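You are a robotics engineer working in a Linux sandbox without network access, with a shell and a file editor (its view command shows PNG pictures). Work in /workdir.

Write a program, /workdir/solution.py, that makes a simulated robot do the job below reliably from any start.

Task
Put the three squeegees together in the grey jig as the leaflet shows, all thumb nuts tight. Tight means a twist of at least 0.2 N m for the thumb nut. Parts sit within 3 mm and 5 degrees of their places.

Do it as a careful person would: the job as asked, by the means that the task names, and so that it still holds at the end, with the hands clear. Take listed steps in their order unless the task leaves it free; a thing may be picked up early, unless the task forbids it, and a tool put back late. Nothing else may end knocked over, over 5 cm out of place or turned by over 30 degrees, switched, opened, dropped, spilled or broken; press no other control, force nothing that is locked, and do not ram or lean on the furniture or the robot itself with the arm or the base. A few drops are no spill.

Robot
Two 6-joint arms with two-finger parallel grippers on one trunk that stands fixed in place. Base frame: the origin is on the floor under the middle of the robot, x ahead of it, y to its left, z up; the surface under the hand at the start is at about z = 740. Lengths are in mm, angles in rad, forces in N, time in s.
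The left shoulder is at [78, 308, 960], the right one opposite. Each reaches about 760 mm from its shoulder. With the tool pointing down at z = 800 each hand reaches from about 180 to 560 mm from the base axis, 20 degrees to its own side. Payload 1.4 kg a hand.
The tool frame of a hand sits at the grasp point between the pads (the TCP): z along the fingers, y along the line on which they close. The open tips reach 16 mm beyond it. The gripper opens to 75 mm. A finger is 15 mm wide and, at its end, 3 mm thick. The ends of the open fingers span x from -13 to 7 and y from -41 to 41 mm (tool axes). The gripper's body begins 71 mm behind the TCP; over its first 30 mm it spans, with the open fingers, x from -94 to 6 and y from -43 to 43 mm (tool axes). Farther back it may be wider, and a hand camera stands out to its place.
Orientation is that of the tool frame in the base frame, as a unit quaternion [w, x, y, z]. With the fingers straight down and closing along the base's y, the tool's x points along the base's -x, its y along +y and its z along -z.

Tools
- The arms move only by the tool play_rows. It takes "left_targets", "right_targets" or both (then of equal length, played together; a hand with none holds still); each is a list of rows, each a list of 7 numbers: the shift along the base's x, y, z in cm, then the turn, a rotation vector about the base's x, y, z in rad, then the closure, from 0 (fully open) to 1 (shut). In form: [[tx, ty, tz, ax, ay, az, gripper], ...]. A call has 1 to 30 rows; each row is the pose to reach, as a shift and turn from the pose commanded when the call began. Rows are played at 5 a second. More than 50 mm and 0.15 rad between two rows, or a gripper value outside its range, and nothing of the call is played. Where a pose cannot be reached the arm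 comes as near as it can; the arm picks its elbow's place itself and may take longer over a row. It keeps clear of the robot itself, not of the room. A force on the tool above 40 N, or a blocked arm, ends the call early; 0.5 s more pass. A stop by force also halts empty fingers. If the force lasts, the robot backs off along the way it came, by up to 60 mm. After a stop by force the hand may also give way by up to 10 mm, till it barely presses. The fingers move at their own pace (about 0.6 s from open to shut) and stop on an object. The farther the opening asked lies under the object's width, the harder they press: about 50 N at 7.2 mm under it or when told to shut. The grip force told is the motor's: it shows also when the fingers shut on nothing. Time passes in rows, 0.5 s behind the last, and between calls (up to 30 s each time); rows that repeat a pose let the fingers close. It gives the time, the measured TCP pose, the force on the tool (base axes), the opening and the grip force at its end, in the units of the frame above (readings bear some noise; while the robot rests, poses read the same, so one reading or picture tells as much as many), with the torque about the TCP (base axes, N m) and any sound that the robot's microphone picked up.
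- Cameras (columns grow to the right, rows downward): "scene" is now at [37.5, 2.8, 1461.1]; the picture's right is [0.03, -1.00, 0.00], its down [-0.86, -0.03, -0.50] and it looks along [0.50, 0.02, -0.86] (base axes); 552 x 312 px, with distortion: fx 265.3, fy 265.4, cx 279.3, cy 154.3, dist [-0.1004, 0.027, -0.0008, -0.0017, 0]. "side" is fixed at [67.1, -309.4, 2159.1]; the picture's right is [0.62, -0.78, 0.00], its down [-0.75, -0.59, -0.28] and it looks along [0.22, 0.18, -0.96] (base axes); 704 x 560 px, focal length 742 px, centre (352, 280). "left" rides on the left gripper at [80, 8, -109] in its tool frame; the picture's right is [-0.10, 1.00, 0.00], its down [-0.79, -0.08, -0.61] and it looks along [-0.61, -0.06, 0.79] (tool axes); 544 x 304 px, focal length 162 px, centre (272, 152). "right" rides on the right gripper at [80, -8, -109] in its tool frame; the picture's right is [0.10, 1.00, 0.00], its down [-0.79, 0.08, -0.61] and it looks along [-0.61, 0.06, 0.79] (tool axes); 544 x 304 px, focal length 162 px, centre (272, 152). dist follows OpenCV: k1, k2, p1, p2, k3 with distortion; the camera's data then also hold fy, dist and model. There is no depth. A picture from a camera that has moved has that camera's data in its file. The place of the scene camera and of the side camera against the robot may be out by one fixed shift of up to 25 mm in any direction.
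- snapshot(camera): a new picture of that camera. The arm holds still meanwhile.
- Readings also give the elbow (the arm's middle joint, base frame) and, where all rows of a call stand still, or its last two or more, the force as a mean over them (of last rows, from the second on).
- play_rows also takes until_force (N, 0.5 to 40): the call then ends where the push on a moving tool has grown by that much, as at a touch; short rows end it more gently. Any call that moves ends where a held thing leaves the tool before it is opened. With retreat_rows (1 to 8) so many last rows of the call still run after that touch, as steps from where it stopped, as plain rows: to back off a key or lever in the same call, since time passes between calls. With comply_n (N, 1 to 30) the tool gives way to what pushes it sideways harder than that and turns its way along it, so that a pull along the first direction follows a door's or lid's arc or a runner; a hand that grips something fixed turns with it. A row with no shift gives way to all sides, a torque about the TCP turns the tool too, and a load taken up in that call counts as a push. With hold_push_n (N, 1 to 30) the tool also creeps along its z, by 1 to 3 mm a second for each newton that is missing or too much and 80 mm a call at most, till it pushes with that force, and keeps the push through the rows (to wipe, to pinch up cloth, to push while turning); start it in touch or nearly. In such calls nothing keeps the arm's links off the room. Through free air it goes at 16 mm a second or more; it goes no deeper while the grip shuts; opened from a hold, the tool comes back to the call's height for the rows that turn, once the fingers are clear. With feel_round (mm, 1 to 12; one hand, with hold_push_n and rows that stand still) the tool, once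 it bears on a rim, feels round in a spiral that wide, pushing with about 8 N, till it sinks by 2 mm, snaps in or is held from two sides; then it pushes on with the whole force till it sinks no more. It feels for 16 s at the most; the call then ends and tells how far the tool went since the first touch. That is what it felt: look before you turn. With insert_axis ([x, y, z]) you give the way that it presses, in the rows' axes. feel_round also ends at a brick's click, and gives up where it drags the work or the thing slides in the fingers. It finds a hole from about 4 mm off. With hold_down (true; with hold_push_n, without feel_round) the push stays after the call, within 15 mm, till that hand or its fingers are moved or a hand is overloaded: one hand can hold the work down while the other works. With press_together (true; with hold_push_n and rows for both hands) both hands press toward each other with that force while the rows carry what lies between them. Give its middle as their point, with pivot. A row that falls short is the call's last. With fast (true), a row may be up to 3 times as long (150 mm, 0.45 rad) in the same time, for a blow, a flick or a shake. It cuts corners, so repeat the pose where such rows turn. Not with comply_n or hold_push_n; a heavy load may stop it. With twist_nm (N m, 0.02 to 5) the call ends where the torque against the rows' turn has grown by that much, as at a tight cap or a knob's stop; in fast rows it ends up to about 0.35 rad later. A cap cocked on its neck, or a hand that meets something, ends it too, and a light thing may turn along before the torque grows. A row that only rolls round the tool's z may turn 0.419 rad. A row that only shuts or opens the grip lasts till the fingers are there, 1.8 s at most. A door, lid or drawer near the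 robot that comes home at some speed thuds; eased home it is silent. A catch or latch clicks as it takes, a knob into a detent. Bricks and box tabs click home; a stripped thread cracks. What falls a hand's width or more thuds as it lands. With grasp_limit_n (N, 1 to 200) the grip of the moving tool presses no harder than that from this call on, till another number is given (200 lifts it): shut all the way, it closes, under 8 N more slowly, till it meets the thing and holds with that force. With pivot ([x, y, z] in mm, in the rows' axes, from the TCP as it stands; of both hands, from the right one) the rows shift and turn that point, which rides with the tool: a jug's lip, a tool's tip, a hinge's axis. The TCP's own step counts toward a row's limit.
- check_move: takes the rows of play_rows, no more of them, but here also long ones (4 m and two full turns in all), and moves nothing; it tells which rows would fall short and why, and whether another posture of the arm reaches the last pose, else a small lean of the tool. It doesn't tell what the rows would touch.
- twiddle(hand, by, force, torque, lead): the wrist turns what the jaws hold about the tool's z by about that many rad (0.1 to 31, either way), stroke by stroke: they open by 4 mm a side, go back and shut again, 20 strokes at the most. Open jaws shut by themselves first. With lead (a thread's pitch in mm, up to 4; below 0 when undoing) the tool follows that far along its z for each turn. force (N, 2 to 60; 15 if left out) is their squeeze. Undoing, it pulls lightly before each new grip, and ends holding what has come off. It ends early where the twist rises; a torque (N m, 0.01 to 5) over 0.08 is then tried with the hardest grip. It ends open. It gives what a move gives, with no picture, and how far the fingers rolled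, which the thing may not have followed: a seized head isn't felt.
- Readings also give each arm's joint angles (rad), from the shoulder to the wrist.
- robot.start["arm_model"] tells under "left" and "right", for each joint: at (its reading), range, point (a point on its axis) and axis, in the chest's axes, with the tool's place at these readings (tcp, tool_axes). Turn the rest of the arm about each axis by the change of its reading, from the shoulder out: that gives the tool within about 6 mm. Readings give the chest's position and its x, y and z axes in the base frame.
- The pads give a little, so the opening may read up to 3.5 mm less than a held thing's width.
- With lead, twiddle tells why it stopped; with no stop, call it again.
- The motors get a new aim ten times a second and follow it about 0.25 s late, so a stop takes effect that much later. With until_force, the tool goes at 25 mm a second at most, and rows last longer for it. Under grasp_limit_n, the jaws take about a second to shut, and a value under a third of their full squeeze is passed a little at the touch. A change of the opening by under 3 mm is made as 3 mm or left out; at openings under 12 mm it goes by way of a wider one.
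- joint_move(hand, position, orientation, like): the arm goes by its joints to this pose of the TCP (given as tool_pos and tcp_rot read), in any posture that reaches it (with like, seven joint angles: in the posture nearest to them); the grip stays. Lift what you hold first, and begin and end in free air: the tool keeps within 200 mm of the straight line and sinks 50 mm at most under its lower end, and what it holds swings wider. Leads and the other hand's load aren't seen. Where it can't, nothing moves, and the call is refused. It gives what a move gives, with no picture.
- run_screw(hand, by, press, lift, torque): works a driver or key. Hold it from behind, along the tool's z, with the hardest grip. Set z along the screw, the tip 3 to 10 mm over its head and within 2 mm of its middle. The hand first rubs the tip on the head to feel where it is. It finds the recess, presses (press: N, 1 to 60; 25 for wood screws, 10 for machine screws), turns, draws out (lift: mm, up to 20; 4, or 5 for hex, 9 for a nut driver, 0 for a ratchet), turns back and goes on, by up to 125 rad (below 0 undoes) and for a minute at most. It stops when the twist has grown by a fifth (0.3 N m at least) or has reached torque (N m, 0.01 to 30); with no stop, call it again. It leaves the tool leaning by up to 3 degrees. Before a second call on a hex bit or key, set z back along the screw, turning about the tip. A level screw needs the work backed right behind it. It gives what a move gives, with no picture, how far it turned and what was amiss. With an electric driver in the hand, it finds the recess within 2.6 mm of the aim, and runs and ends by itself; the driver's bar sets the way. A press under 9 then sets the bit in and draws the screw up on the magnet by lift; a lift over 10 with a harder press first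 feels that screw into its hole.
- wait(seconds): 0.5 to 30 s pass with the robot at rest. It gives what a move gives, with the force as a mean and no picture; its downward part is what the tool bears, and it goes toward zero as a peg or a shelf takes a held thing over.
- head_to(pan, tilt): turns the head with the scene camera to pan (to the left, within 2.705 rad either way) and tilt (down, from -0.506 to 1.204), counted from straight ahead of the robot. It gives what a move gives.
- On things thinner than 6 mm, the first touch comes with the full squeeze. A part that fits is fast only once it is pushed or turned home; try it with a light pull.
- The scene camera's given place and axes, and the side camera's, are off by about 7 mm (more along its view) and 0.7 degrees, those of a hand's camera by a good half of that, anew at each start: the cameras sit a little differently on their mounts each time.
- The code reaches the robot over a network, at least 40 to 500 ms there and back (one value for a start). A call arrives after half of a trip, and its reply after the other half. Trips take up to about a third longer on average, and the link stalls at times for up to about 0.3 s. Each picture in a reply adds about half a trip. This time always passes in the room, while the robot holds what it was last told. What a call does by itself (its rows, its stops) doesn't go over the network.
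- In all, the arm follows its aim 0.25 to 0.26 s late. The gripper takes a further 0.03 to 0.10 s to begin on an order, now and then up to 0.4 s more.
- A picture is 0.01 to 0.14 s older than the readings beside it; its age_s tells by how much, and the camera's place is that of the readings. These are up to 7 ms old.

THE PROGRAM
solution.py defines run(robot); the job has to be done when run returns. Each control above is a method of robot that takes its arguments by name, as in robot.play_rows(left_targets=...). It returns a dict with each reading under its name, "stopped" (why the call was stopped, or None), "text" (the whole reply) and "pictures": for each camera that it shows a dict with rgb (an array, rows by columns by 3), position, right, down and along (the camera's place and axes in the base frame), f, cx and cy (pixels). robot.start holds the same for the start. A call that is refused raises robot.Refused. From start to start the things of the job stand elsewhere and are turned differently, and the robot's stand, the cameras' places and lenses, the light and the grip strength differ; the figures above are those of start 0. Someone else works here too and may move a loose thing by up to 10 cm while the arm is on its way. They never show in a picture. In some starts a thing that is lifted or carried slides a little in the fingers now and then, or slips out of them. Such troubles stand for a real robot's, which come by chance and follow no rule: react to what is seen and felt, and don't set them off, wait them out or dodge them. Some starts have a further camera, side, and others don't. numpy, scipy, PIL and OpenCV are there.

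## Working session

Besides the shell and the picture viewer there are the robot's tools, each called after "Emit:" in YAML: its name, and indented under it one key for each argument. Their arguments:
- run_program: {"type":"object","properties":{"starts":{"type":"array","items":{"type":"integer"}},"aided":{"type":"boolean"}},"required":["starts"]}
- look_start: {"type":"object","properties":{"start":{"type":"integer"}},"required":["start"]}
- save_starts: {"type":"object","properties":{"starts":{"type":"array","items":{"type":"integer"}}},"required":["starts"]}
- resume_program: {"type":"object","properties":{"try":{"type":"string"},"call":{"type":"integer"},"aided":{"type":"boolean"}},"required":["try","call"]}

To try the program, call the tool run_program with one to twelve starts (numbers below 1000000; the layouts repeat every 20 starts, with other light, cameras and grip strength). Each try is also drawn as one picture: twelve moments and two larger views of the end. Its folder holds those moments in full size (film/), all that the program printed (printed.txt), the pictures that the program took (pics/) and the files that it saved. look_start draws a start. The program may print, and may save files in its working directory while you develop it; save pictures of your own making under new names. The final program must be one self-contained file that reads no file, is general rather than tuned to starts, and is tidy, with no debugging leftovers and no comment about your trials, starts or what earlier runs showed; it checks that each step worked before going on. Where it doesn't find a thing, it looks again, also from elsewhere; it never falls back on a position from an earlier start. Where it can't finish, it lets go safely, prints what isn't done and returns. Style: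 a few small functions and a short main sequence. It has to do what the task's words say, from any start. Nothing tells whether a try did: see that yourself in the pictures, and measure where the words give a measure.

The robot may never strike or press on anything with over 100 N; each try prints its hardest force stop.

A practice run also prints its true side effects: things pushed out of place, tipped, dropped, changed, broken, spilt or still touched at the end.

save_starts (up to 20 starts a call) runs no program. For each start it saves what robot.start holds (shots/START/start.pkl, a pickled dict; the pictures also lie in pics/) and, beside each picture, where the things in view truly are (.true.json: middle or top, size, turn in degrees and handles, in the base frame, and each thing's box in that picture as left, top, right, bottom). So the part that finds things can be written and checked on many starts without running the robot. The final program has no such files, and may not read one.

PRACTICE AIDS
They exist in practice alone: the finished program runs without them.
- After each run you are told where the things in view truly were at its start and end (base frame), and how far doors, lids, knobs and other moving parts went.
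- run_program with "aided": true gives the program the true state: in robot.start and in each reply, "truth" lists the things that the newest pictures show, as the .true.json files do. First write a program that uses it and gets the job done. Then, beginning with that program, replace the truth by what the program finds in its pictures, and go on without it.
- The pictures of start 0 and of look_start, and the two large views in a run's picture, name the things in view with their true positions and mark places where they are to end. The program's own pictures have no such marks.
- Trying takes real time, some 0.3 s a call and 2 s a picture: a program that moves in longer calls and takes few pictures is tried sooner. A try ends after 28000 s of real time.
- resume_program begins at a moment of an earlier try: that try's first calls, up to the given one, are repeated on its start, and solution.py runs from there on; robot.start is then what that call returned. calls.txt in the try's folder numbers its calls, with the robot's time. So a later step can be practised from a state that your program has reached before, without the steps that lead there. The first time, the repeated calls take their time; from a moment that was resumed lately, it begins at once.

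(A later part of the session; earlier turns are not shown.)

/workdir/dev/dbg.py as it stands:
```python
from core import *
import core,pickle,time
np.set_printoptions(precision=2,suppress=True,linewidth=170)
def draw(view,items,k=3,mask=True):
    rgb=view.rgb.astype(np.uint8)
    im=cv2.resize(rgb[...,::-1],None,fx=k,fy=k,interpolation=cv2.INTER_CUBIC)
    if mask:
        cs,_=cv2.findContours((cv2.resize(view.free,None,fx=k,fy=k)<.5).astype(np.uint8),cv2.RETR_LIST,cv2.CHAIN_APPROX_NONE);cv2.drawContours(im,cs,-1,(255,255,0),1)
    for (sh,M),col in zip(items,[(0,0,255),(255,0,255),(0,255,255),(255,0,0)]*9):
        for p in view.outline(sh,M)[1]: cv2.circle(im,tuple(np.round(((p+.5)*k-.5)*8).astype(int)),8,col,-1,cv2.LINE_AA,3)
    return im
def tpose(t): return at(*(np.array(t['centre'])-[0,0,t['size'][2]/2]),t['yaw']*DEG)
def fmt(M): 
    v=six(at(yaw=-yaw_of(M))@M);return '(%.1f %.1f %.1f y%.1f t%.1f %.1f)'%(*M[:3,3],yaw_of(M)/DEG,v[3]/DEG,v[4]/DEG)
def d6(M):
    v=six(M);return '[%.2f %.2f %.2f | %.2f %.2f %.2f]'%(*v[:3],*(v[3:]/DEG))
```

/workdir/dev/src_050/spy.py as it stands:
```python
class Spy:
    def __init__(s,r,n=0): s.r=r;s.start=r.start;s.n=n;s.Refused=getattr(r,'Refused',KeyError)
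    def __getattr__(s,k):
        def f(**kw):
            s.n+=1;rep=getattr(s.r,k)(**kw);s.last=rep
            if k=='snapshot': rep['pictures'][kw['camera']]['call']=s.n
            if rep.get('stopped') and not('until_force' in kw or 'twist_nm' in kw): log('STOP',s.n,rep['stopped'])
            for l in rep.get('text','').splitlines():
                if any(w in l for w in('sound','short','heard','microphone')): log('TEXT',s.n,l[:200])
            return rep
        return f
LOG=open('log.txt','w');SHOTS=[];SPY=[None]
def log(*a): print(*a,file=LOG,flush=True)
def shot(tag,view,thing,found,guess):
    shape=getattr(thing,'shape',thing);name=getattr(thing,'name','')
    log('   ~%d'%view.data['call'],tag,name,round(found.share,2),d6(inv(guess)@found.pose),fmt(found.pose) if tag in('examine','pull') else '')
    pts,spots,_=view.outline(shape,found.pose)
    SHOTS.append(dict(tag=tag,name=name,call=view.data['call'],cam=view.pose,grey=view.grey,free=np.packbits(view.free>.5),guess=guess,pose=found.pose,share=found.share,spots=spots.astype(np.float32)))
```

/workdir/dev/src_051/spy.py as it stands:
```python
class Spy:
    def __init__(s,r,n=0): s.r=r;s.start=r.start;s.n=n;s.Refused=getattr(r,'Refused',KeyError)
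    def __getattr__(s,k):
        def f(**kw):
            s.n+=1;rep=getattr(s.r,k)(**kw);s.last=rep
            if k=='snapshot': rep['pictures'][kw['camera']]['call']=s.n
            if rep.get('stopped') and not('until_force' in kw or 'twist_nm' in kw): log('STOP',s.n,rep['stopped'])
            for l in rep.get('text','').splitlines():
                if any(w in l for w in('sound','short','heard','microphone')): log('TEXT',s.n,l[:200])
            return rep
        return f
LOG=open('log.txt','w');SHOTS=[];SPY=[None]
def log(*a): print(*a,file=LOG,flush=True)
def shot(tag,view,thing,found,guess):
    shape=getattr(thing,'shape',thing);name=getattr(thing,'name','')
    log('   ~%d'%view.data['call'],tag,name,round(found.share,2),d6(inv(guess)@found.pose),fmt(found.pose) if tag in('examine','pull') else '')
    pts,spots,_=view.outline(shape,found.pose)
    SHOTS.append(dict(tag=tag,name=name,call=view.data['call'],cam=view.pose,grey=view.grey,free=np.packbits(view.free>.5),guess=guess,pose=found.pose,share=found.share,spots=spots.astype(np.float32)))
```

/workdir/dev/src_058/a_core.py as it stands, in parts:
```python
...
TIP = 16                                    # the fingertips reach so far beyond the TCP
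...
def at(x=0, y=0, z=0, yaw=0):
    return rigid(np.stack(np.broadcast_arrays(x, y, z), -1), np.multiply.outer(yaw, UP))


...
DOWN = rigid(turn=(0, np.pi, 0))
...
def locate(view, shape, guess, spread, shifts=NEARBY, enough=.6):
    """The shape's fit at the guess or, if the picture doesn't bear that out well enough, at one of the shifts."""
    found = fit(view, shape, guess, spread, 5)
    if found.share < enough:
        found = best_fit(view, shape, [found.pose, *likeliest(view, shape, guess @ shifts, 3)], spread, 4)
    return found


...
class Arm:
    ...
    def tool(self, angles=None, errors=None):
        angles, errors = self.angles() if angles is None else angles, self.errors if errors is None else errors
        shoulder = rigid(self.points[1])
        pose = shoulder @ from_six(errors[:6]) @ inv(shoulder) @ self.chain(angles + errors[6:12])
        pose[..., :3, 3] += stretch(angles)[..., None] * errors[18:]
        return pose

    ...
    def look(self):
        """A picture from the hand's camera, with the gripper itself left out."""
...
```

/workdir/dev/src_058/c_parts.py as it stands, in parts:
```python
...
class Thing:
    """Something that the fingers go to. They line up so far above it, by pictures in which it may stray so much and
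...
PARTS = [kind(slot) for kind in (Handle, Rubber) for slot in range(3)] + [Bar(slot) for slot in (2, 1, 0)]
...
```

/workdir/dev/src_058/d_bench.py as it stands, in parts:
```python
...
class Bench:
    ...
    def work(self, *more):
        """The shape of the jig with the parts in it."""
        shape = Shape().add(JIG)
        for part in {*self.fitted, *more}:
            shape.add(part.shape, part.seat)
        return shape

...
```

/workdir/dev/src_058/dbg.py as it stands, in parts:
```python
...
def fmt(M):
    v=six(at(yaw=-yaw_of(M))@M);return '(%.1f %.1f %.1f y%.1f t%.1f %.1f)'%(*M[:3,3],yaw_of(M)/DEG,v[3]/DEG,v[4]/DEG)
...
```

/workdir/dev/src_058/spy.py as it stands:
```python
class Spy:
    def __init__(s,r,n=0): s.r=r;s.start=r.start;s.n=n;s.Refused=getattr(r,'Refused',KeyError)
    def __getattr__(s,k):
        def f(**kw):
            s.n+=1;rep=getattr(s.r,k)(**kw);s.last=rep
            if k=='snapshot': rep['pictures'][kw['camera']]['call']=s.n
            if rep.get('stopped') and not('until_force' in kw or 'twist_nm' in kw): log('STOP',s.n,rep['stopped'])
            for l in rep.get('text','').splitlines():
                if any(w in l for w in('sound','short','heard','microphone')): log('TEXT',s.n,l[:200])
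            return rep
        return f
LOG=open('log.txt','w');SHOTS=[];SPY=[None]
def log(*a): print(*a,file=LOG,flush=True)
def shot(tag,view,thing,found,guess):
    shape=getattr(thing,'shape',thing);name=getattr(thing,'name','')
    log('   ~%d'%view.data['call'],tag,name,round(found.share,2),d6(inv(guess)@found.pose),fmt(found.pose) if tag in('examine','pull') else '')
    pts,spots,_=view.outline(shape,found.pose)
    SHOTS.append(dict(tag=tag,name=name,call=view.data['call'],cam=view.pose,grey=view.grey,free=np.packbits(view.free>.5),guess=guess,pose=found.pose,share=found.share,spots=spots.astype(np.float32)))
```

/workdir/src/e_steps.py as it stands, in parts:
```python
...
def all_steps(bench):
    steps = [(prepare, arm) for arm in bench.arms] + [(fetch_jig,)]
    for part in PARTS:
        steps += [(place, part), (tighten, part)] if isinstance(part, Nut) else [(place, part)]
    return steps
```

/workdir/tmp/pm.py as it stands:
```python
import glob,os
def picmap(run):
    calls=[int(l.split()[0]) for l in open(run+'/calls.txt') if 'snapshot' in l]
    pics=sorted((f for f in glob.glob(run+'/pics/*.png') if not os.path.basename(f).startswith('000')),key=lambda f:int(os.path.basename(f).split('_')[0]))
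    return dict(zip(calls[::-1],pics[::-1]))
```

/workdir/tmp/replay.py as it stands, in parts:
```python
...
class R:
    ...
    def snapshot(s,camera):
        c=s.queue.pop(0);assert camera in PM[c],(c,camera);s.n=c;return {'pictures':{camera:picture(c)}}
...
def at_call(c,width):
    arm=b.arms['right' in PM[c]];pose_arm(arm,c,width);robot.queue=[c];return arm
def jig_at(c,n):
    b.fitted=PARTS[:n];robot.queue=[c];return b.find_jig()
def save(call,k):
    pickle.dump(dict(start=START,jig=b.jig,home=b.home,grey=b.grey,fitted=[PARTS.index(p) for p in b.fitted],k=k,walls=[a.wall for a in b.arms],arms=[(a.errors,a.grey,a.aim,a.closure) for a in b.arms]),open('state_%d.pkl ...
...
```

View /workdir/runs/059_start1007/film.png

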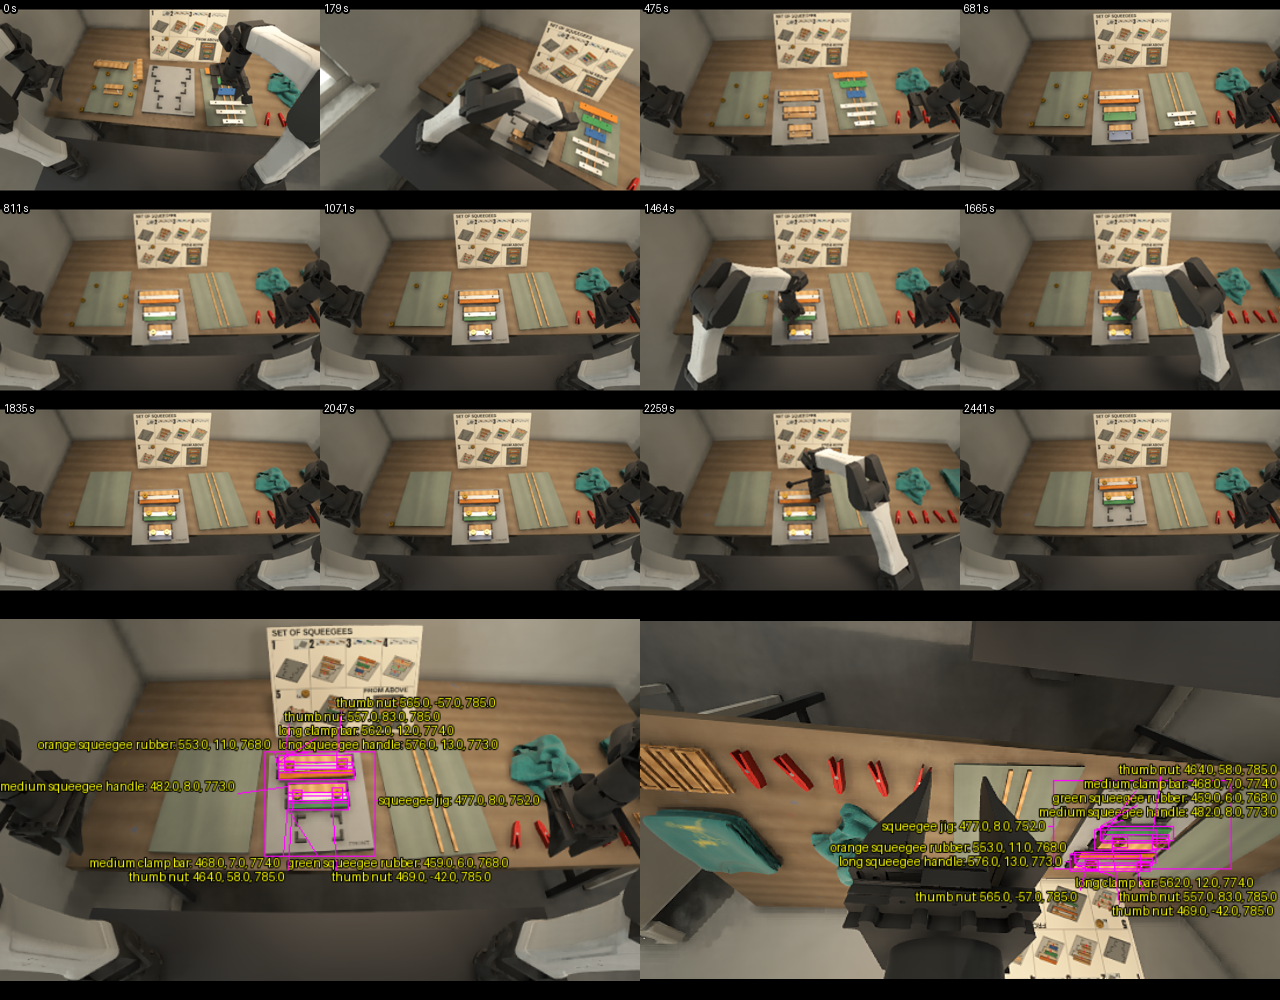

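Emit:
save_starts:
  starts: [1007]

```text
shots/1007: start.pkl, pics/000_scene.true.json, pics/000_right.true.json, pics/000_left.true.json, pics/000_side.true.json
```

```bash
cd /workdir && cat tmp/replay.py && cat tmp/r916.py && cat tmp/ps.py && ls runs/059_start1007 && head -3 runs/059_start1007/calls.txt && cp -r src dev/src_059
```

```text
# replay.py RUN [lastcall]: run the dev source on a final-build run's pictures; readings come from the next picture's camera pose
import sys,os
RUN=sys.argv[1];LAST=int(sys.argv[2]) if len(sys.argv)>2 else 10**9;SRC=os.environ.get('SRC','/workdir/src')
import glob as _g
for _f in sorted(_g.glob(SRC+'/[a-e]_*.py'))+[SRC+'/dbg.py']: exec(compile(open(_f).read(),_f,'exec'))
sys.path.insert(0,'/workdir/tmp');from pm import picmap
run=glob.glob('/workdir/runs/'+RUN+'*')[0];PM=picmap(run);os.chdir(run);exec(open(SRC+'/spy.py').read());EXTRA=0
START=pickle.load(open('/workdir/shots/%s/start.pkl'%run.split('start')[-1],'rb'))
def picture(c):
    f=PM[c];d=json.load(open(f[:-4]+'.json'));d['rgb']=cv2.imread(f)[...,::-1].copy();d['call']=c;return d
class R:
    start=START;Refused=KeyError;queue=sorted(PM)
    def head_to(s,**k): pass
    def snapshot(s,camera):
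        c=s.queue.pop(0);assert camera in PM[c],(c,camera);s.n=c;return {'pictures':{camera:picture(c)}}
robot=R();b=Bench(robot)
def pose_arm(arm,c,width):
    T=View(picture(c)).pose@inv(arm.mount);e=arm.errors;arm.errors=e*0;q=arm.solve(T)[0];arm.errors=e
    full=np.array(START[arm.side+'_joint angles'],float);full[arm.used]=q
    arm.reply={**START,arm.side+'_joint angles':full,arm.side+'_tool_pos':T[:3,3],arm.side+'_grip_width':width,'stopped':None}
def go(arm,*g,opening=None,**k):
    c=next((c for c in robot.queue if arm.side in PM[c]),None)
    pose_arm(arm,c,75 if opening is None else opening)
Arm.go=go;Arm.park=lambda a:None;Arm.within_reach=lambda a,g:g
for arm in b.arms:
    while not prepare(b,arm): pass
b.home=b.find_jig()
def at_call(c,width):
    arm=b.arms['right' in PM[c]];pose_arm(arm,c,width);robot.queue=[c];return arm
def jig_at(c,n):
    b.fitted=PARTS[:n];robot.queue=[c];return b.find_jig()
def save(call,k):
    pickle.dump(dict(start=START,jig=b.jig,home=b.home,grey=b.grey,fitted=[PARTS.index(p) for p in b.fitted],k=k,walls=[a.wall for a in b.arms],arms=[(a.errors,a.grey,a.aim,a.closure) for a in b.arms]),open('state_%d.pkl'%call,'wb'))
exec(open('/workdir/tmp/'+os.environ['THEN']).read())
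pickle.dump(SHOTS,open('shots.pkl','wb'))
jig_at(933,12);save(931,3+9+6);part=PARTS[12]
arm=at_call(948,24);seat=b.jig@part.seat
v=arm.look();seat=b.see_seat(v,part)
hold=inv(arm.tool())@raised(seat,28)@at(yaw=yaw_of(inv(seat)@arm.tool()@DOWN))
for c in (948,955,959,965,970,977,981):
    arm=at_call(c,24);seen,seat=see_fit(b,arm,part,hold)
    if c==948: hold=seen
    print(c,np.round(gap(part,arm.tool()@seen,seat),1),fmt(seat),fmt(arm.tool()@DOWN))
# ps.py run lo-hi [cam=] [k=] [c=] [crop=] [step=]: montage of raw pictures
import sys,glob,cv2,numpy as np,os
from pm import picmap
run=glob.glob('/workdir/runs/'+sys.argv[1]+'*')[0];PM=picmap(run);A=sys.argv[2:]
opt=dict(a.split('=') for a in A if '=' in a);calls=set()
for a in A:
    if '=' not in a: lo,hi=(a.split('-')*2)[:2];calls|=set(range(int(lo),int(hi)+1))
k=float(opt.get('k',1));cols=int(opt.get('c',5));x0,y0,x1,y1=map(int,opt.get('crop','150,50,400,250').split(','))
sel=[(c,f) for c,f in sorted(PM.items()) if c in calls and (opt['cam'] in f if 'cam' in opt else 'scene' not in f)][::int(opt.get('step',1))]
out=[]
for c,f in sel[:int(opt.get('max',30))]:
    im=cv2.resize(cv2.imread(f)[y0:y1,x0:x1],None,fx=k,fy=k,interpolation=cv2.INTER_CUBIC);cv2.putText(im,'%d %s'%(c,f.split('_')[-1][0]),(3,14),0,.45,(0,255,255),1);out.append(im)
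while len(out)%cols: out.append(out[0]*0)
cv2.imwrite('/workdir/tmp/m.png',np.vstack([np.hstack(out[r:r+cols]) for r in range(0,len(out),cols)]));print(len(sel))
calls.txt
film
film.png
pics
printed.txt
solution.py
1 3.5 s play_rows
2 4.8 s head_to
3 4.9 s snapshot
```

```bash
cd /workdir/tmp && tail -75 ../runs/059_start1007/calls.txt | awk '{printf "%s:%s:%s ",$1,$2,substr($4,1,4)}'; echo; python ps.py 059_start1007 1240-1335 c=4 k=1.3 crop=130,30,410,270
```

```text
1261:2340.3:play 1262:2341.5:play 1263:2343.2:play 1264:2344.6:play 1265:2345.8:play 1266:2347.1:play 1267:2348.3:play 1268:2349.5:play 1269:2350.8:play 1270:2352.0:play 1271:2352.1:snap 1272:2357.1:play 1273:2357.9:play 1274:2359.0:head 1275:2359.1:snap 1276:2364.9:play 1277:2366.1:play 1278:2366.2:snap 1279:2367.7:play 1280:2368.5:play 1281:2368.6:snap 1282:2371.7:play 1283:2373.2:play 1284:2374.0:play 1285:2374.8:play 1286:2375.6:play 1287:2376.7:play 1288:2377.7:play 1289:2378.7:play 1290:2379.8:play 1291:2380.8:play 1292:2382.2:play 1293:2384.2:play 1294:2385.6:play 1295:2387.0:play 1296:2391.7:play 1297:2393.1:play 1298:2394.2:head 1299:2394.3:snap 1300:2400.2:play 1301:2401.6:play 1302:2401.8:snap 1303:2403.4:play 1304:2404.3:play 1305:2404.4:snap 1306:2406.0:play 1307:2406.1:snap 1308:2407.7:play 1309:2408.6:play 1310:2411.0:play 1311:2412.4:play 1312:2413.5:play 1313:2414.3:play 1314:2415.2:play 1315:2416.2:play 1316:2417.2:play 1317:2418.2:play 1318:2419.3:play 1319:2420.3:play 1320:2421.4:play 1321:2422.4:play 1322:2423.6:play 1323:2424.6:play 1324:2425.7:play 1325:2426.5:play 1326:2427.3:play 1327:2428.2:play 1328:2429.0:play 1329:2430.4:play 1330:2431.8:play 1331:2433.3:play 1332:2438.1:play 1333:2439.6:play 1334:2440.7:head 1335:2440.8:snap 
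6
```

View /workdir/tmp/m.png

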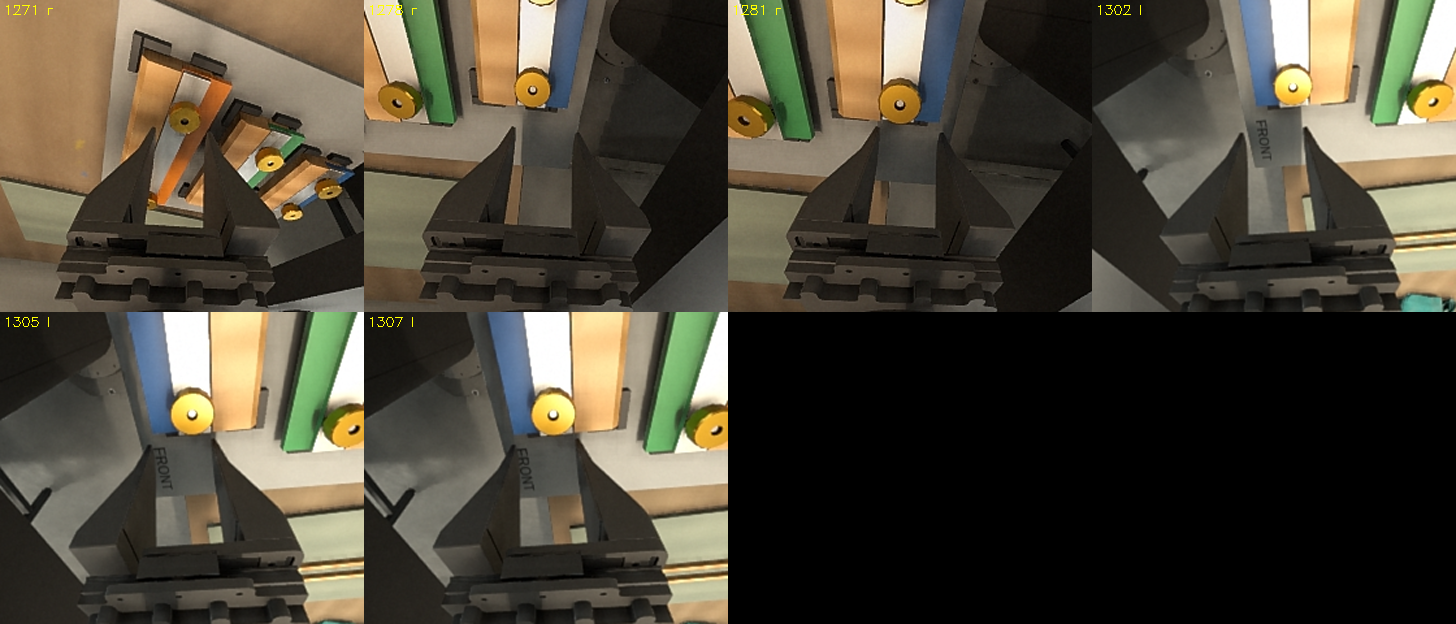

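```bash
cd /workdir && cat dev.sh build.sh && cat src/dbg.py | head -80 && cat > solution.py <<'EOF'
import numpy as np
def run(robot):
    r=robot.start
    print({k:v for k,v in r.items() if k.startswith('left')})
    print(r['text'][-300:])
    for c in ('left','scene','side'):
        robot.snapshot(camera=c)
EOF
```

```text
#!/bin/bash
cd /workdir; (cat src/[a-e]_*.py src/dbg.py src/spy.py; echo 'RESUME=None;SKIP=();STOP=99;TRIES=14;EXTRA=0'; echo "$2"; cat src/x_$1.py) > solution.py; python3 tmp/names.py solution.py
#!/bin/bash
# the final file
cd /workdir; cat src/[a-f]_*.py | grep -v '#D$' > solution.py; python3 tmp/names.py solution.py
import sys,pickle,time,json,glob,os
np.set_printoptions(precision=2,suppress=True,linewidth=170)
def draw(view,items,k=3,mask=False):
    rgb=np.clip(view.rgb,0,255).astype(np.uint8)
    im=cv2.resize(rgb[...,::-1],None,fx=k,fy=k,interpolation=cv2.INTER_CUBIC)
    if mask:
        cs,_=cv2.findContours((cv2.resize(view.free,None,fx=k,fy=k)<.5).astype(np.uint8),cv2.RETR_LIST,cv2.CHAIN_APPROX_NONE);cv2.drawContours(im,cs,-1,(255,255,0),1)
    for (sh,M),col in zip(items,[(0,0,255),(255,0,255),(0,255,255),(255,0,0)]*9):
        for p in view.outline(sh,M)[1]: cv2.circle(im,tuple(np.round(((p+.5)*k-.5)*8).astype(int)),7,col,-1,cv2.LINE_AA,3)
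    return im
def tpose(t): return at(*(np.array(t['centre'])-[0,0,t['size'][2]/2]),t['yaw']*DEG)
def fmt(M):
    v=six(at(yaw=-yaw_of(M))@M);return '(%.1f %.1f %.1f y%.1f t%.1f %.1f)'%(*M[:3,3],yaw_of(M)/DEG,v[3]/DEG,v[4]/DEG)
def d6(M):
    v=six(M);return '[%.1f %.1f %.1f | %.1f %.1f %.1f]'%(*v[:3],*(v[3:]/DEG))
def tile(ims,cols):
    H=max(i.shape[0] for i in ims);W=max(i.shape[1] for i in ims)
    ims=[cv2.copyMakeBorder(i,0,H-i.shape[0],0,W-i.shape[1],0) for i in ims]
    while len(ims)%cols: ims.append(np.zeros_like(ims[0]))
    return np.vstack([np.hstack(ims[r:r+cols]) for r in range(0,len(ims),cols)])
def scatter(x,y,c=None,title='',W=230,H=170):
    im=np.full((H,W,3),255,np.uint8);x,y=np.array(x,float),np.array(y,float);c=np.zeros(len(x)) if c is None else np.array(c,float)
    n=lambda v:(v-v.min())/(np.ptp(v)+1e-9)
    col=cv2.applyColorMap((n(c)*255).astype(np.uint8)[None],cv2.COLORMAP_JET)[0]
    for a,b,k in zip(n(x),n(y),col): cv2.circle(im,(int(8+a*(W-16)),int(H-20-b*(H-42))),2,k.tolist(),-1)
    cv2.putText(im,'%s y%.1f..%.1f'%(title,y.min(),y.max()),(2,12),0,.38,(0,0,0));cv2.putText(im,'x %.0f..%.0f'%(x.min(),x.max()),(2,H-4),0,.38,(0,0,0))
    cv2.rectangle(im,(0,0),(W-1,H-1),(150,150,150));return im
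RAILS=757
FLAT=(20,20,3,.01,.01,.3)
```

Emit:
resume_program:
  try: "059_start1007"
  call: 1311

```text
start 1007: the program ran to its end; ended at 2413 s after 3 calls; force stops 0; side effects: sq nut long2 on the floor; sq handle short on the floor; sq rubber short on the floor; sq bar short on the floor; sq nut short2 on the floor; sq jig is still touched; picture: runs/061_start1007/film.png
truly, at the start (base frame, mm): squeegee jig middle [500.0, 0.0, 752.0], turned -90.0 degrees; long squeegee handle middle [631.0, 351.0, 766.0], turned 88.0 degrees; orange squeegee rubber middle [638.0, -290.0, 760.0], turned -86.0 degrees; long clamp bar middle [435.0, -304.0, 759.0], turned -86.0 degrees; medium squeegee handle middle [603.0, 191.0, 766.0], turned -170.0 degrees; green squeegee rubber middle [570.0, -294.0, 760.0], turned -86.0 degrees; medium clamp bar middle [386.0, -308.0, 759.0], turned -86.0 degrees; short squeegee handle middle [461.0, 295.0, 766.0], turned -90.0 degrees; blue squeegee rubber middle [502.0, -299.0, 760.0], turned -86.0 degrees; short clamp bar middle [336.0, -311.0, 759.0], turned -86.0 degrees; thumb nut middle [561.0, 354.0, 757.0], turned 31.0 degrees; thumb nut middle [465.0, 406.0, 757.0], turned -1.0 degrees; thumb nut middle [332.0, 432.0, 749.0], turned 65.0 degrees; thumb nut middle [487.0, 183.0, 757.0], turned 25.0 degrees; thumb nut middle [437.0, 200.0, 757.0], turned 15.0 degrees; thumb nut middle [373.0, 261.0, 757.0], turned 58.0 degrees
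truly, at the end (base frame, mm): squeegee jig middle [406.0, 3.0, 751.0], turned -90.0 degrees; long squeegee handle middle [506.0, 3.0, 773.0], turned -90.0 degrees; orange squeegee rubber middle [483.0, 3.0, 768.0], turned -90.0 degrees; long clamp bar middle [492.0, 3.0, 774.0], turned 90.0 degrees; medium squeegee handle middle [411.0, 3.0, 772.0], turned -90.0 degrees; green squeegee rubber middle [388.0, 3.0, 767.0], turned -90.0 degrees; medium clamp bar middle [396.0, 3.0, 773.0], turned 90.0 degrees; thumb nut middle [491.0, 73.0, 785.0], turned -78.0 degrees; thumb nut middle [490.0, -67.0, 785.0], turned -57.0 degrees; thumb nut middle [395.0, -47.0, 784.0], turned 19.0 degrees; thumb nut middle [396.0, 53.0, 784.0], turned -28.0 degrees; red peg middle [370.0, -500.0, 748.0], turned -20.0 degrees; red peg middle [370.0, -578.0, 748.0], turned 10.0 degrees; parts board middle [490.0, -300.0, 748.0], turned -86.0 degrees; red peg middle [370.0, -656.0, 748.0], turned -8.0 degrees; red peg middle [370.0, -734.0, 748.0], turned 22.0 degrees
{'left_tool_pos': [298.1, -63.0, 777.3], 'left_tcp_rot': [0.004, 0.744, 0.668, 0.01], 'left_contact_force': [-0.4, -1.5, 2.2], 'left_mean force': [0.5, -0.83, 2.07], 'left_wrist_torque': [0.06, 0.14, -0.06], 'left_grip_width': 27.7, 'left_gripper_force': 59.7, 'left_joint angles': [1.058, 0.951, 0.0, 1.251, 0.935, 1.593, -0.621], 'left_elbow': [175.0, 94.9, 1113.0], "left joints allow a turn about the tool's z of": [1.396, -2.793]}
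0.616, -0.051, 0.0, 1.967, 1.183, 1.536, -0.578]
right_elbow: [65.0, -304.0, 1223.9]
left joints allow a turn about the tool's z of: [1.396, -2.793]
chest position: [-0.0, 0.0, 959.9]
chest axes: [[1.0, 0.0, 0.0], [0.0, 1.0, 0.0], [0.0, 0.0, 1.0]]
head pan, tilt: [0.0, 0.998]
heard: thud, thud, thud
```

Emit:
resume_program:
  try: "059_start1007"
  call: 1310

```text
start 1007: the program ran to its end; ended at 2412 s after 3 calls; force stops 0; side effects: sq handle short is still touched; picture: runs/062_start1007/film.png
truly, at the start (base frame, mm): squeegee jig middle [500.0, 0.0, 752.0], turned -90.0 degrees; long squeegee handle middle [631.0, 351.0, 766.0], turned 88.0 degrees; orange squeegee rubber middle [638.0, -290.0, 760.0], turned -86.0 degrees; long clamp bar middle [435.0, -304.0, 759.0], turned -86.0 degrees; medium squeegee handle middle [603.0, 191.0, 766.0], turned -170.0 degrees; green squeegee rubber middle [570.0, -294.0, 760.0], turned -86.0 degrees; medium clamp bar middle [386.0, -308.0, 759.0], turned -86.0 degrees; short squeegee handle middle [461.0, 295.0, 766.0], turned -90.0 degrees; blue squeegee rubber middle [502.0, -299.0, 760.0], turned -86.0 degrees; short clamp bar middle [336.0, -311.0, 759.0], turned -86.0 degrees; thumb nut middle [561.0, 354.0, 757.0], turned 31.0 degrees; thumb nut middle [465.0, 406.0, 757.0], turned -1.0 degrees; thumb nut middle [332.0, 432.0, 749.0], turned 65.0 degrees; thumb nut middle [487.0, 183.0, 757.0], turned 25.0 degrees; thumb nut middle [437.0, 200.0, 757.0], turned 15.0 degrees; thumb nut middle [373.0, 261.0, 757.0], turned 58.0 degrees
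truly, at the end (base frame, mm): squeegee jig middle [406.0, 3.0, 751.0], turned -90.0 degrees; long squeegee handle middle [506.0, 3.0, 773.0], turned -90.0 degrees; orange squeegee rubber middle [483.0, 3.0, 768.0], turned -90.0 degrees; long clamp bar middle [492.0, 3.0, 774.0], turned 90.0 degrees; medium squeegee handle middle [411.0, 3.0, 772.0], turned -90.0 degrees; green squeegee rubber middle [388.0, 3.0, 767.0], turned -90.0 degrees; medium clamp bar middle [396.0, 3.0, 773.0], turned 90.0 degrees; short squeegee handle middle [316.0, 2.0, 771.0], turned -90.0 degrees; blue squeegee rubber middle [292.0, 2.0, 767.0], turned -90.0 degrees; short clamp bar middle [301.0, 2.0, 773.0], turned 90.0 degrees; thumb nut middle [491.0, 73.0, 785.0], turned -78.0 degrees; thumb nut middle [300.0, -28.0, 783.0], turned -88.0 degrees; thumb nut middle [490.0, -67.0, 785.0], turned -57.0 degrees; thumb nut middle [395.0, -47.0, 784.0], turned 19.0 degrees; thumb nut middle [396.0, 53.0, 784.0], turned -28.0 degrees; thumb nut middle [301.0, 32.0, 783.0], turned -9.0 degrees
{'left_tool_pos': [299.4, -63.0, 777.5], 'left_tcp_rot': [0.006, 0.744, 0.668, 0.014], 'left_contact_force': [-0.8, -0.5, 0.3], 'left_wrist_torque': [0.01, -0.02, -0.03], 'left_grip_width': 40.6, 'left_gripper_force': 0.1, 'left_joint angles': [1.058, 0.949, 0.0, 1.253, 0.932, 1.6, -0.62], 'left_elbow': [175.0, 95.0, 1113.9], "left joints allow a turn about the tool's z of": [1.396, -2.793]}
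0
right_joint angles: [-0.616, -0.051, 0.0, 1.967, 1.183, 1.536, -0.578]
right_elbow: [65.0, -304.0, 1223.8]
left joints allow a turn about the tool's z of: [1.396, -2.793]
chest position: [-0.0, 0.0, 959.9]
chest axes: [[1.0, 0.0, 0.0], [0.0, 1.0, 0.0], [0.0, 0.0, 1.0]]
head pan, tilt: [0.0, 0.998]
```

```bash
cd /workdir && ls runs/061*/pics runs/062*/pics; python - <<'EOF'
import cv2,glob,numpy as np
out=[]
for r in sorted(glob.glob('/workdir/runs/06[1-3]_start1007')):
    fs=sorted(glob.glob(r+'/pics/*.png'))
    l=[f for f in fs if 'left' in f][-1];s=[f for f in fs if 'scene' in f][-1]
    out.append(np.hstack([cv2.resize(cv2.imread(l)[20:260,130:410],None,fx=2,fy=2,interpolation=cv2.INTER_CUBIC),cv2.resize(cv2.imread(s)[120:280,160:400],None,fx=3,fy=3,interpolation=cv2.INTER_CUBIC)]))
cv2.imwrite('/workdir/tmp/m.png',np.vstack(out[::-1]))
EOF
```

```text
runs/061_start1007/pics:
1387_left.json
1387_left.png
1388_scene.json
1388_scene.png
1389_side.json
1389_side.png

runs/062_start1007/pics:
1386_left.json
1386_left.png
1387_scene.json
1387_scene.png
1388_side.json
1388_side.png
```

View /workdir/tmp/m.png

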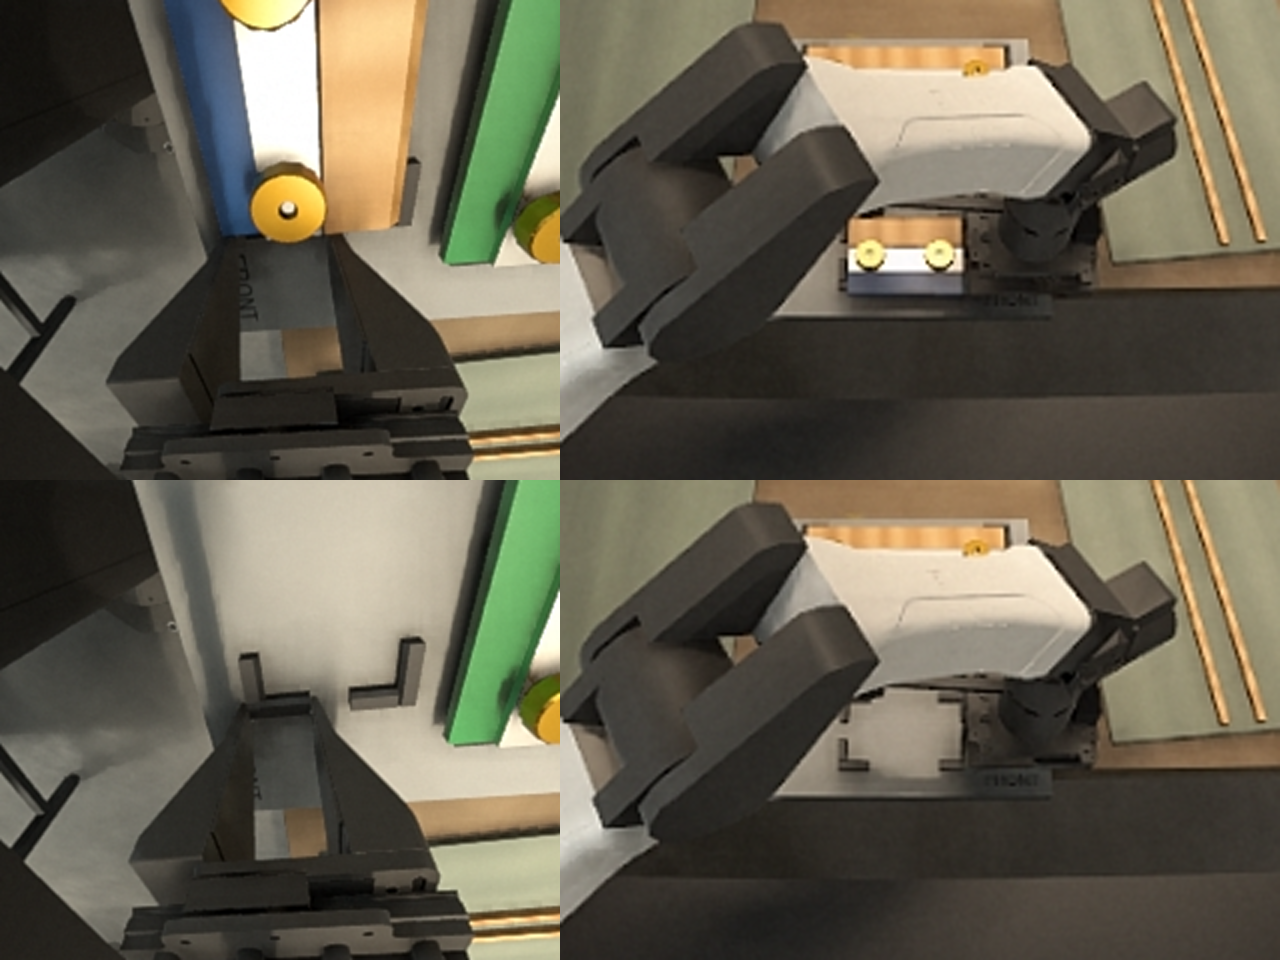

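```bash
cd /workdir/tmp && cat > r1007.py <<'EOF'
jig_at(1275,15);save(1273,len(all_steps(b)) if 'all_steps' in globals() else 24)
print(fmt(b.home),fmt(b.jig))
jig=Thing('jig',b.work())
def rel(c,w,pose):
    arm=at_call(c,w);v=arm.look();f=locate(v,jig.shape,pose,jig.stray,enough=.8)
    print(c,arm.side,'share %.2f'%f.share,'jig',fmt(f.pose),'tool on jig',fmt(inv(f.pose)@arm.tool()@at(z=TIP)@DOWN),'by earlier',fmt(inv(pose)@arm.tool()@at(z=TIP)@DOWN));return f.pose
p=b.jig
for c in (1278,1281): p=rel(c,42,p)
p=jig_at(1299,15);print(fmt(p));save(1297,24)
PM[2000]='/workdir/runs/062_start1007/pics/1386_left.png';PM[2001]='/workdir/runs/061_start1007/pics/1387_left.png'
for c,w in ((1302,42),(1305,42),(1307,42),(2000,41)): p=rel(c,w,p)
b.fitted=[q for q in PARTS if q.slot];jig=Thing('jig',b.work());rel(2001,28,p)
for a in b.arms: print(a.errors)
EOF
THEN=r1007.py python replay.py 059_start1007; cat ../src/x_dev.py; cat ../src/spy.py
```

```text
(522.7 9.7 740.0 y-90.0 t0.1 0.0) (406.6 13.3 740.0 y-87.4 t0.0 0.0)
1278 right share 0.70 jig (410.2 13.2 738.7 y-88.1 t0.3 0.1) tool on jig (-57.7 -116.6 64.2 y-179.1 t0.3 -0.1) by earlier (-59.0 -112.4 62.5 y-179.9 t0.1 -0.1)
1281 right share 0.61 jig (410.9 12.6 738.9 y-88.3 t0.5 0.1) tool on jig (-59.0 -112.9 38.7 y-179.7 t0.1 -0.2) by earlier (-58.5 -112.3 38.4 y-179.8 t-0.1 -0.1)
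(424.2 12.5 740.0 y-89.5 t0.0 0.0)
1302 left share 0.75 jig (428.6 11.9 739.7 y-89.8 t0.3 0.5) tool on jig (58.4 -120.1 63.8 y0.3 t-0.5 -1.0) by earlier (59.0 -116.3 62.5 y-0.1 t-0.3 -0.5)
1305 left share 0.66 jig (429.2 12.3 739.9 y-89.8 t0.4 0.8) tool on jig (59.1 -114.0 39.2 y-0.0 t0.1 -0.3) by earlier (58.9 -113.5 39.0 y-0.1 t0.2 -0.0)
1307 left share 0.66 jig (429.2 12.9 739.6 y-89.7 t0.4 0.7) tool on jig (59.4 -112.4 37.8 y-0.1 t0.1 0.1) by earlier (59.0 -112.3 37.6 y0.0 t0.1 0.0)
2000 left share 0.60 jig (429.2 11.9 739.6 y-89.6 t0.5 0.9) tool on jig (56.5 -110.9 19.4 y-0.1 t-0.1 -0.1) by earlier (57.6 -110.9 18.8 y-0.0 t0.1 0.1)
2001 left share 0.71 jig (429.4 12.3 739.9 y-89.9 t0.4 0.8) tool on jig (57.4 -112.5 18.9 y0.1 t-0.5 -0.1) by earlier (56.6 -112.5 19.4 y-0.2 t-0.6 -0.1)
[22.45 13.36  2.27  0.01 -0.    0.   -0.01  0.01 -0.    0.   -0.03  0.1   2.19  0.87  0.29 -0.01 -0.    0.    0.43  0.18  0.14]
[35.08 14.61  1.29 -0.01 -0.    0.    0.   -0.    0.01  0.04  0.03 -0.03  3.29  3.31 -3.71 -0.01  0.   -0.   -4.79 -5.75 -0.98]
def checkpoint(b,k):
    pickle.dump(dict(start={q:v for q,v in START.items()},jig=b.jig,home=b.home,grey=b.grey,fitted=[PARTS.index(p) for p in b.fitted],k=k,
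        walls=[a.wall for a in b.arms],arms=[(a.errors,a.grey,a.aim,a.closure) for a in b.arms]),open('state_%d.pkl'%b.robot.n,'wb'));log('CHECKPOINT',b.robot.n)
def run(robot):
    global START
    t0=time.time();k0=0
    if RESUME:
        st=pickle.load(open('/workdir/runs/%s/state_%d.pkl'%RESUME[:2],'rb'));spy=Spy(robot,RESUME[-1]);now=robot.start;START=spy.start=st['start'];b=Bench(spy)
        b.jig,b.home,b.grey,b.fitted,k0=st['jig'],st['home'],st['grey'],[PARTS[i] for i in st['fitted']],st['k']
        for a,s in zip(b.arms,st['arms']): a.errors,a.grey,a.aim,a.closure=s;a.reply=now;a.wall=st.get("walls",[st["home"][1,3]+570])[0]
        for a in b.arms: a.aim=a.angles();a.closure=1. if a.read('gripper_force')>5 else float(np.clip(1-a.read('grip_width')/75,0,1))
    else: b=Bench(Spy(robot));START=robot.start
    try:
        for k,(f,*a) in enumerate(all_steps(b)+[(return_jig,)]):
            if k<k0 or k in SKIP: continue
            if k>=2:
                b.robot.wait(seconds=.5);checkpoint(b,k)
            if k>=STOP: break
            if not persist(b,f,*a,tries=TRIES): print('NOT DONE',k);break
    except Trouble as e: print('NOT DONE',e)
    finally:
        pickle.dump(SHOTS,open('shots.pkl','wb'));print('real',round(time.time()-t0),'cpu',round(time.process_time()))
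    persist(b,withdraw)
class Spy:
    def __init__(s,r,n=0): s.r=r;s.start=r.start;s.n=n;s.Refused=getattr(r,'Refused',KeyError)
    def __getattr__(s,k):
        def f(**kw):
            s.n+=1;rep=getattr(s.r,k)(**kw);s.last=rep
            if k=='snapshot': rep['pictures'][kw['camera']]['call']=s.n
            if rep.get('stopped') and not('until_force' in kw or 'twist_nm' in kw): log('STOP',s.n,rep['stopped'])
            for l in rep.get('text','').splitlines():
                if any(w in l for w in('sound','short','heard','microphone')): log('TEXT',s.n,l[:200])
            return rep
        return f
LOG=open('log.txt','w');SHOTS=[];SPY=[None]
def log(*a): print(*a,file=LOG,flush=True)
def shot(tag,view,thing,found,guess):
    shape=getattr(thing,'shape',thing);name=getattr(thing,'name','')
    log('   ~%d'%view.data['call'],tag,name,round(found.share,2),d6(inv(guess)@found.pose),fmt(found.pose) if tag in('examine','pull') else '')
    pts,spots,_=view.outline(shape,found.pose)
    SHOTS.append(dict(tag=tag,name=name,call=view.data['call'],cam=view.pose,grey=view.grey,free=np.packbits(view.free>.5),guess=guess,pose=found.pose,share=found.share,spots=spots.astype(np.float32)))
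```

```bash
cd /workdir && cat > solution.py <<'EOF'
import numpy as np
def run(robot):
    for lim in (5,5,12,25,200):
        r=robot.play_rows(left_targets=[[0,0,0,0,0,0,1]]*3,grasp_limit_n=lim)
        print(lim,r['clock'],r['left_tool_pos'],r['left_grip_width'],r['left_gripper_force'],r['stopped'],[l for l in r['text'].splitlines() if 'heard' in l])
        robot.snapshot(camera='left')
EOF
```

```text
(no output)
```

Emit:
resume_program:
  try: "059_start1007"
  call: 1310

```text
start 1007: the program ran to its end; ended at 2424 s after 10 calls; force stops 0; side effects: sq jig is still touched; picture: runs/063_start1007/film.png
truly, at the start (base frame, mm): squeegee jig middle [500.0, 0.0, 752.0], turned -90.0 degrees; long squeegee handle middle [631.0, 351.0, 766.0], turned 88.0 degrees; orange squeegee rubber middle [638.0, -290.0, 760.0], turned -86.0 degrees; long clamp bar middle [435.0, -304.0, 759.0], turned -86.0 degrees; medium squeegee handle middle [603.0, 191.0, 766.0], turned -170.0 degrees; green squeegee rubber middle [570.0, -294.0, 760.0], turned -86.0 degrees; medium clamp bar middle [386.0, -308.0, 759.0], turned -86.0 degrees; short squeegee handle middle [461.0, 295.0, 766.0], turned -90.0 degrees; blue squeegee rubber middle [502.0, -299.0, 760.0], turned -86.0 degrees; short clamp bar middle [336.0, -311.0, 759.0], turned -86.0 degrees; thumb nut middle [561.0, 354.0, 757.0], turned 31.0 degrees; thumb nut middle [465.0, 406.0, 757.0], turned -1.0 degrees; thumb nut middle [332.0, 432.0, 749.0], turned 65.0 degrees; thumb nut middle [487.0, 183.0, 757.0], turned 25.0 degrees; thumb nut middle [437.0, 200.0, 757.0], turned 15.0 degrees; thumb nut middle [373.0, 261.0, 757.0], turned 58.0 degrees
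truly, at the end (base frame, mm): squeegee jig middle [406.0, 3.0, 751.0], turned -90.0 degrees; long squeegee handle middle [506.0, 3.0, 773.0], turned -90.0 degrees; orange squeegee rubber middle [483.0, 3.0, 768.0], turned -90.0 degrees; long clamp bar middle [492.0, 3.0, 774.0], turned 90.0 degrees; medium squeegee handle middle [411.0, 3.0, 772.0], turned -90.0 degrees; green squeegee rubber middle [388.0, 3.0, 767.0], turned -90.0 degrees; medium clamp bar middle [396.0, 3.0, 773.0], turned 90.0 degrees; short squeegee handle middle [316.0, 3.0, 771.0], turned -90.0 degrees; blue squeegee rubber middle [293.0, 3.0, 767.0], turned -90.0 degrees; short clamp bar middle [302.0, 3.0, 773.0], turned 90.0 degrees; thumb nut middle [491.0, 73.0, 785.0], turned -77.0 degrees; thumb nut middle [301.0, -27.0, 783.0], turned -88.0 degrees; thumb nut middle [490.0, -67.0, 785.0], turned -57.0 degrees; thumb nut middle [395.0, -47.0, 784.0], turned 19.0 degrees; thumb nut middle [396.0, 53.0, 784.0], turned -28.0 degrees; thumb nut middle [301.0, 33.0, 783.0], turned -9.0 degrees
5 2417.1 [300.3, -62.7, 777.0] 32.4 6.5 None []
5 2418.4 [300.3, -62.7, 777.0] 32.4 6.0 None []
12 2420.4 [299.5, -63.0, 776.9] 32.0 12.3 None []
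25 2422.3 [298.5, -62.8, 777.4] 28.1 24.6 None []
200 2423.9 [298.4, -63.0, 777.3] 27.7 58.8 None []
```

```bash
cd /workdir && cat > tmp/last.py <<'EOF'
import cv2,glob,numpy as np,sys
r=sorted(glob.glob('/workdir/runs/*'))[-1];cam=sys.argv[1] if len(sys.argv)>1 else 'left'
fs=sorted(glob.glob(r+'/pics/*%s.png'%cam))[-12:]
out=[cv2.resize(cv2.imread(f)[70:200,200:350],None,fx=2.5,fy=2.5,interpolation=cv2.INTER_CUBIC) for f in fs]
while len(out)%4: out.append(out[0]*0)
cv2.imwrite('/workdir/tmp/m.png',np.vstack([np.hstack(out[k:k+4]) for k in range(0,len(out),4)]))
EOF
python tmp/last.py
```

```text
(no output)
```

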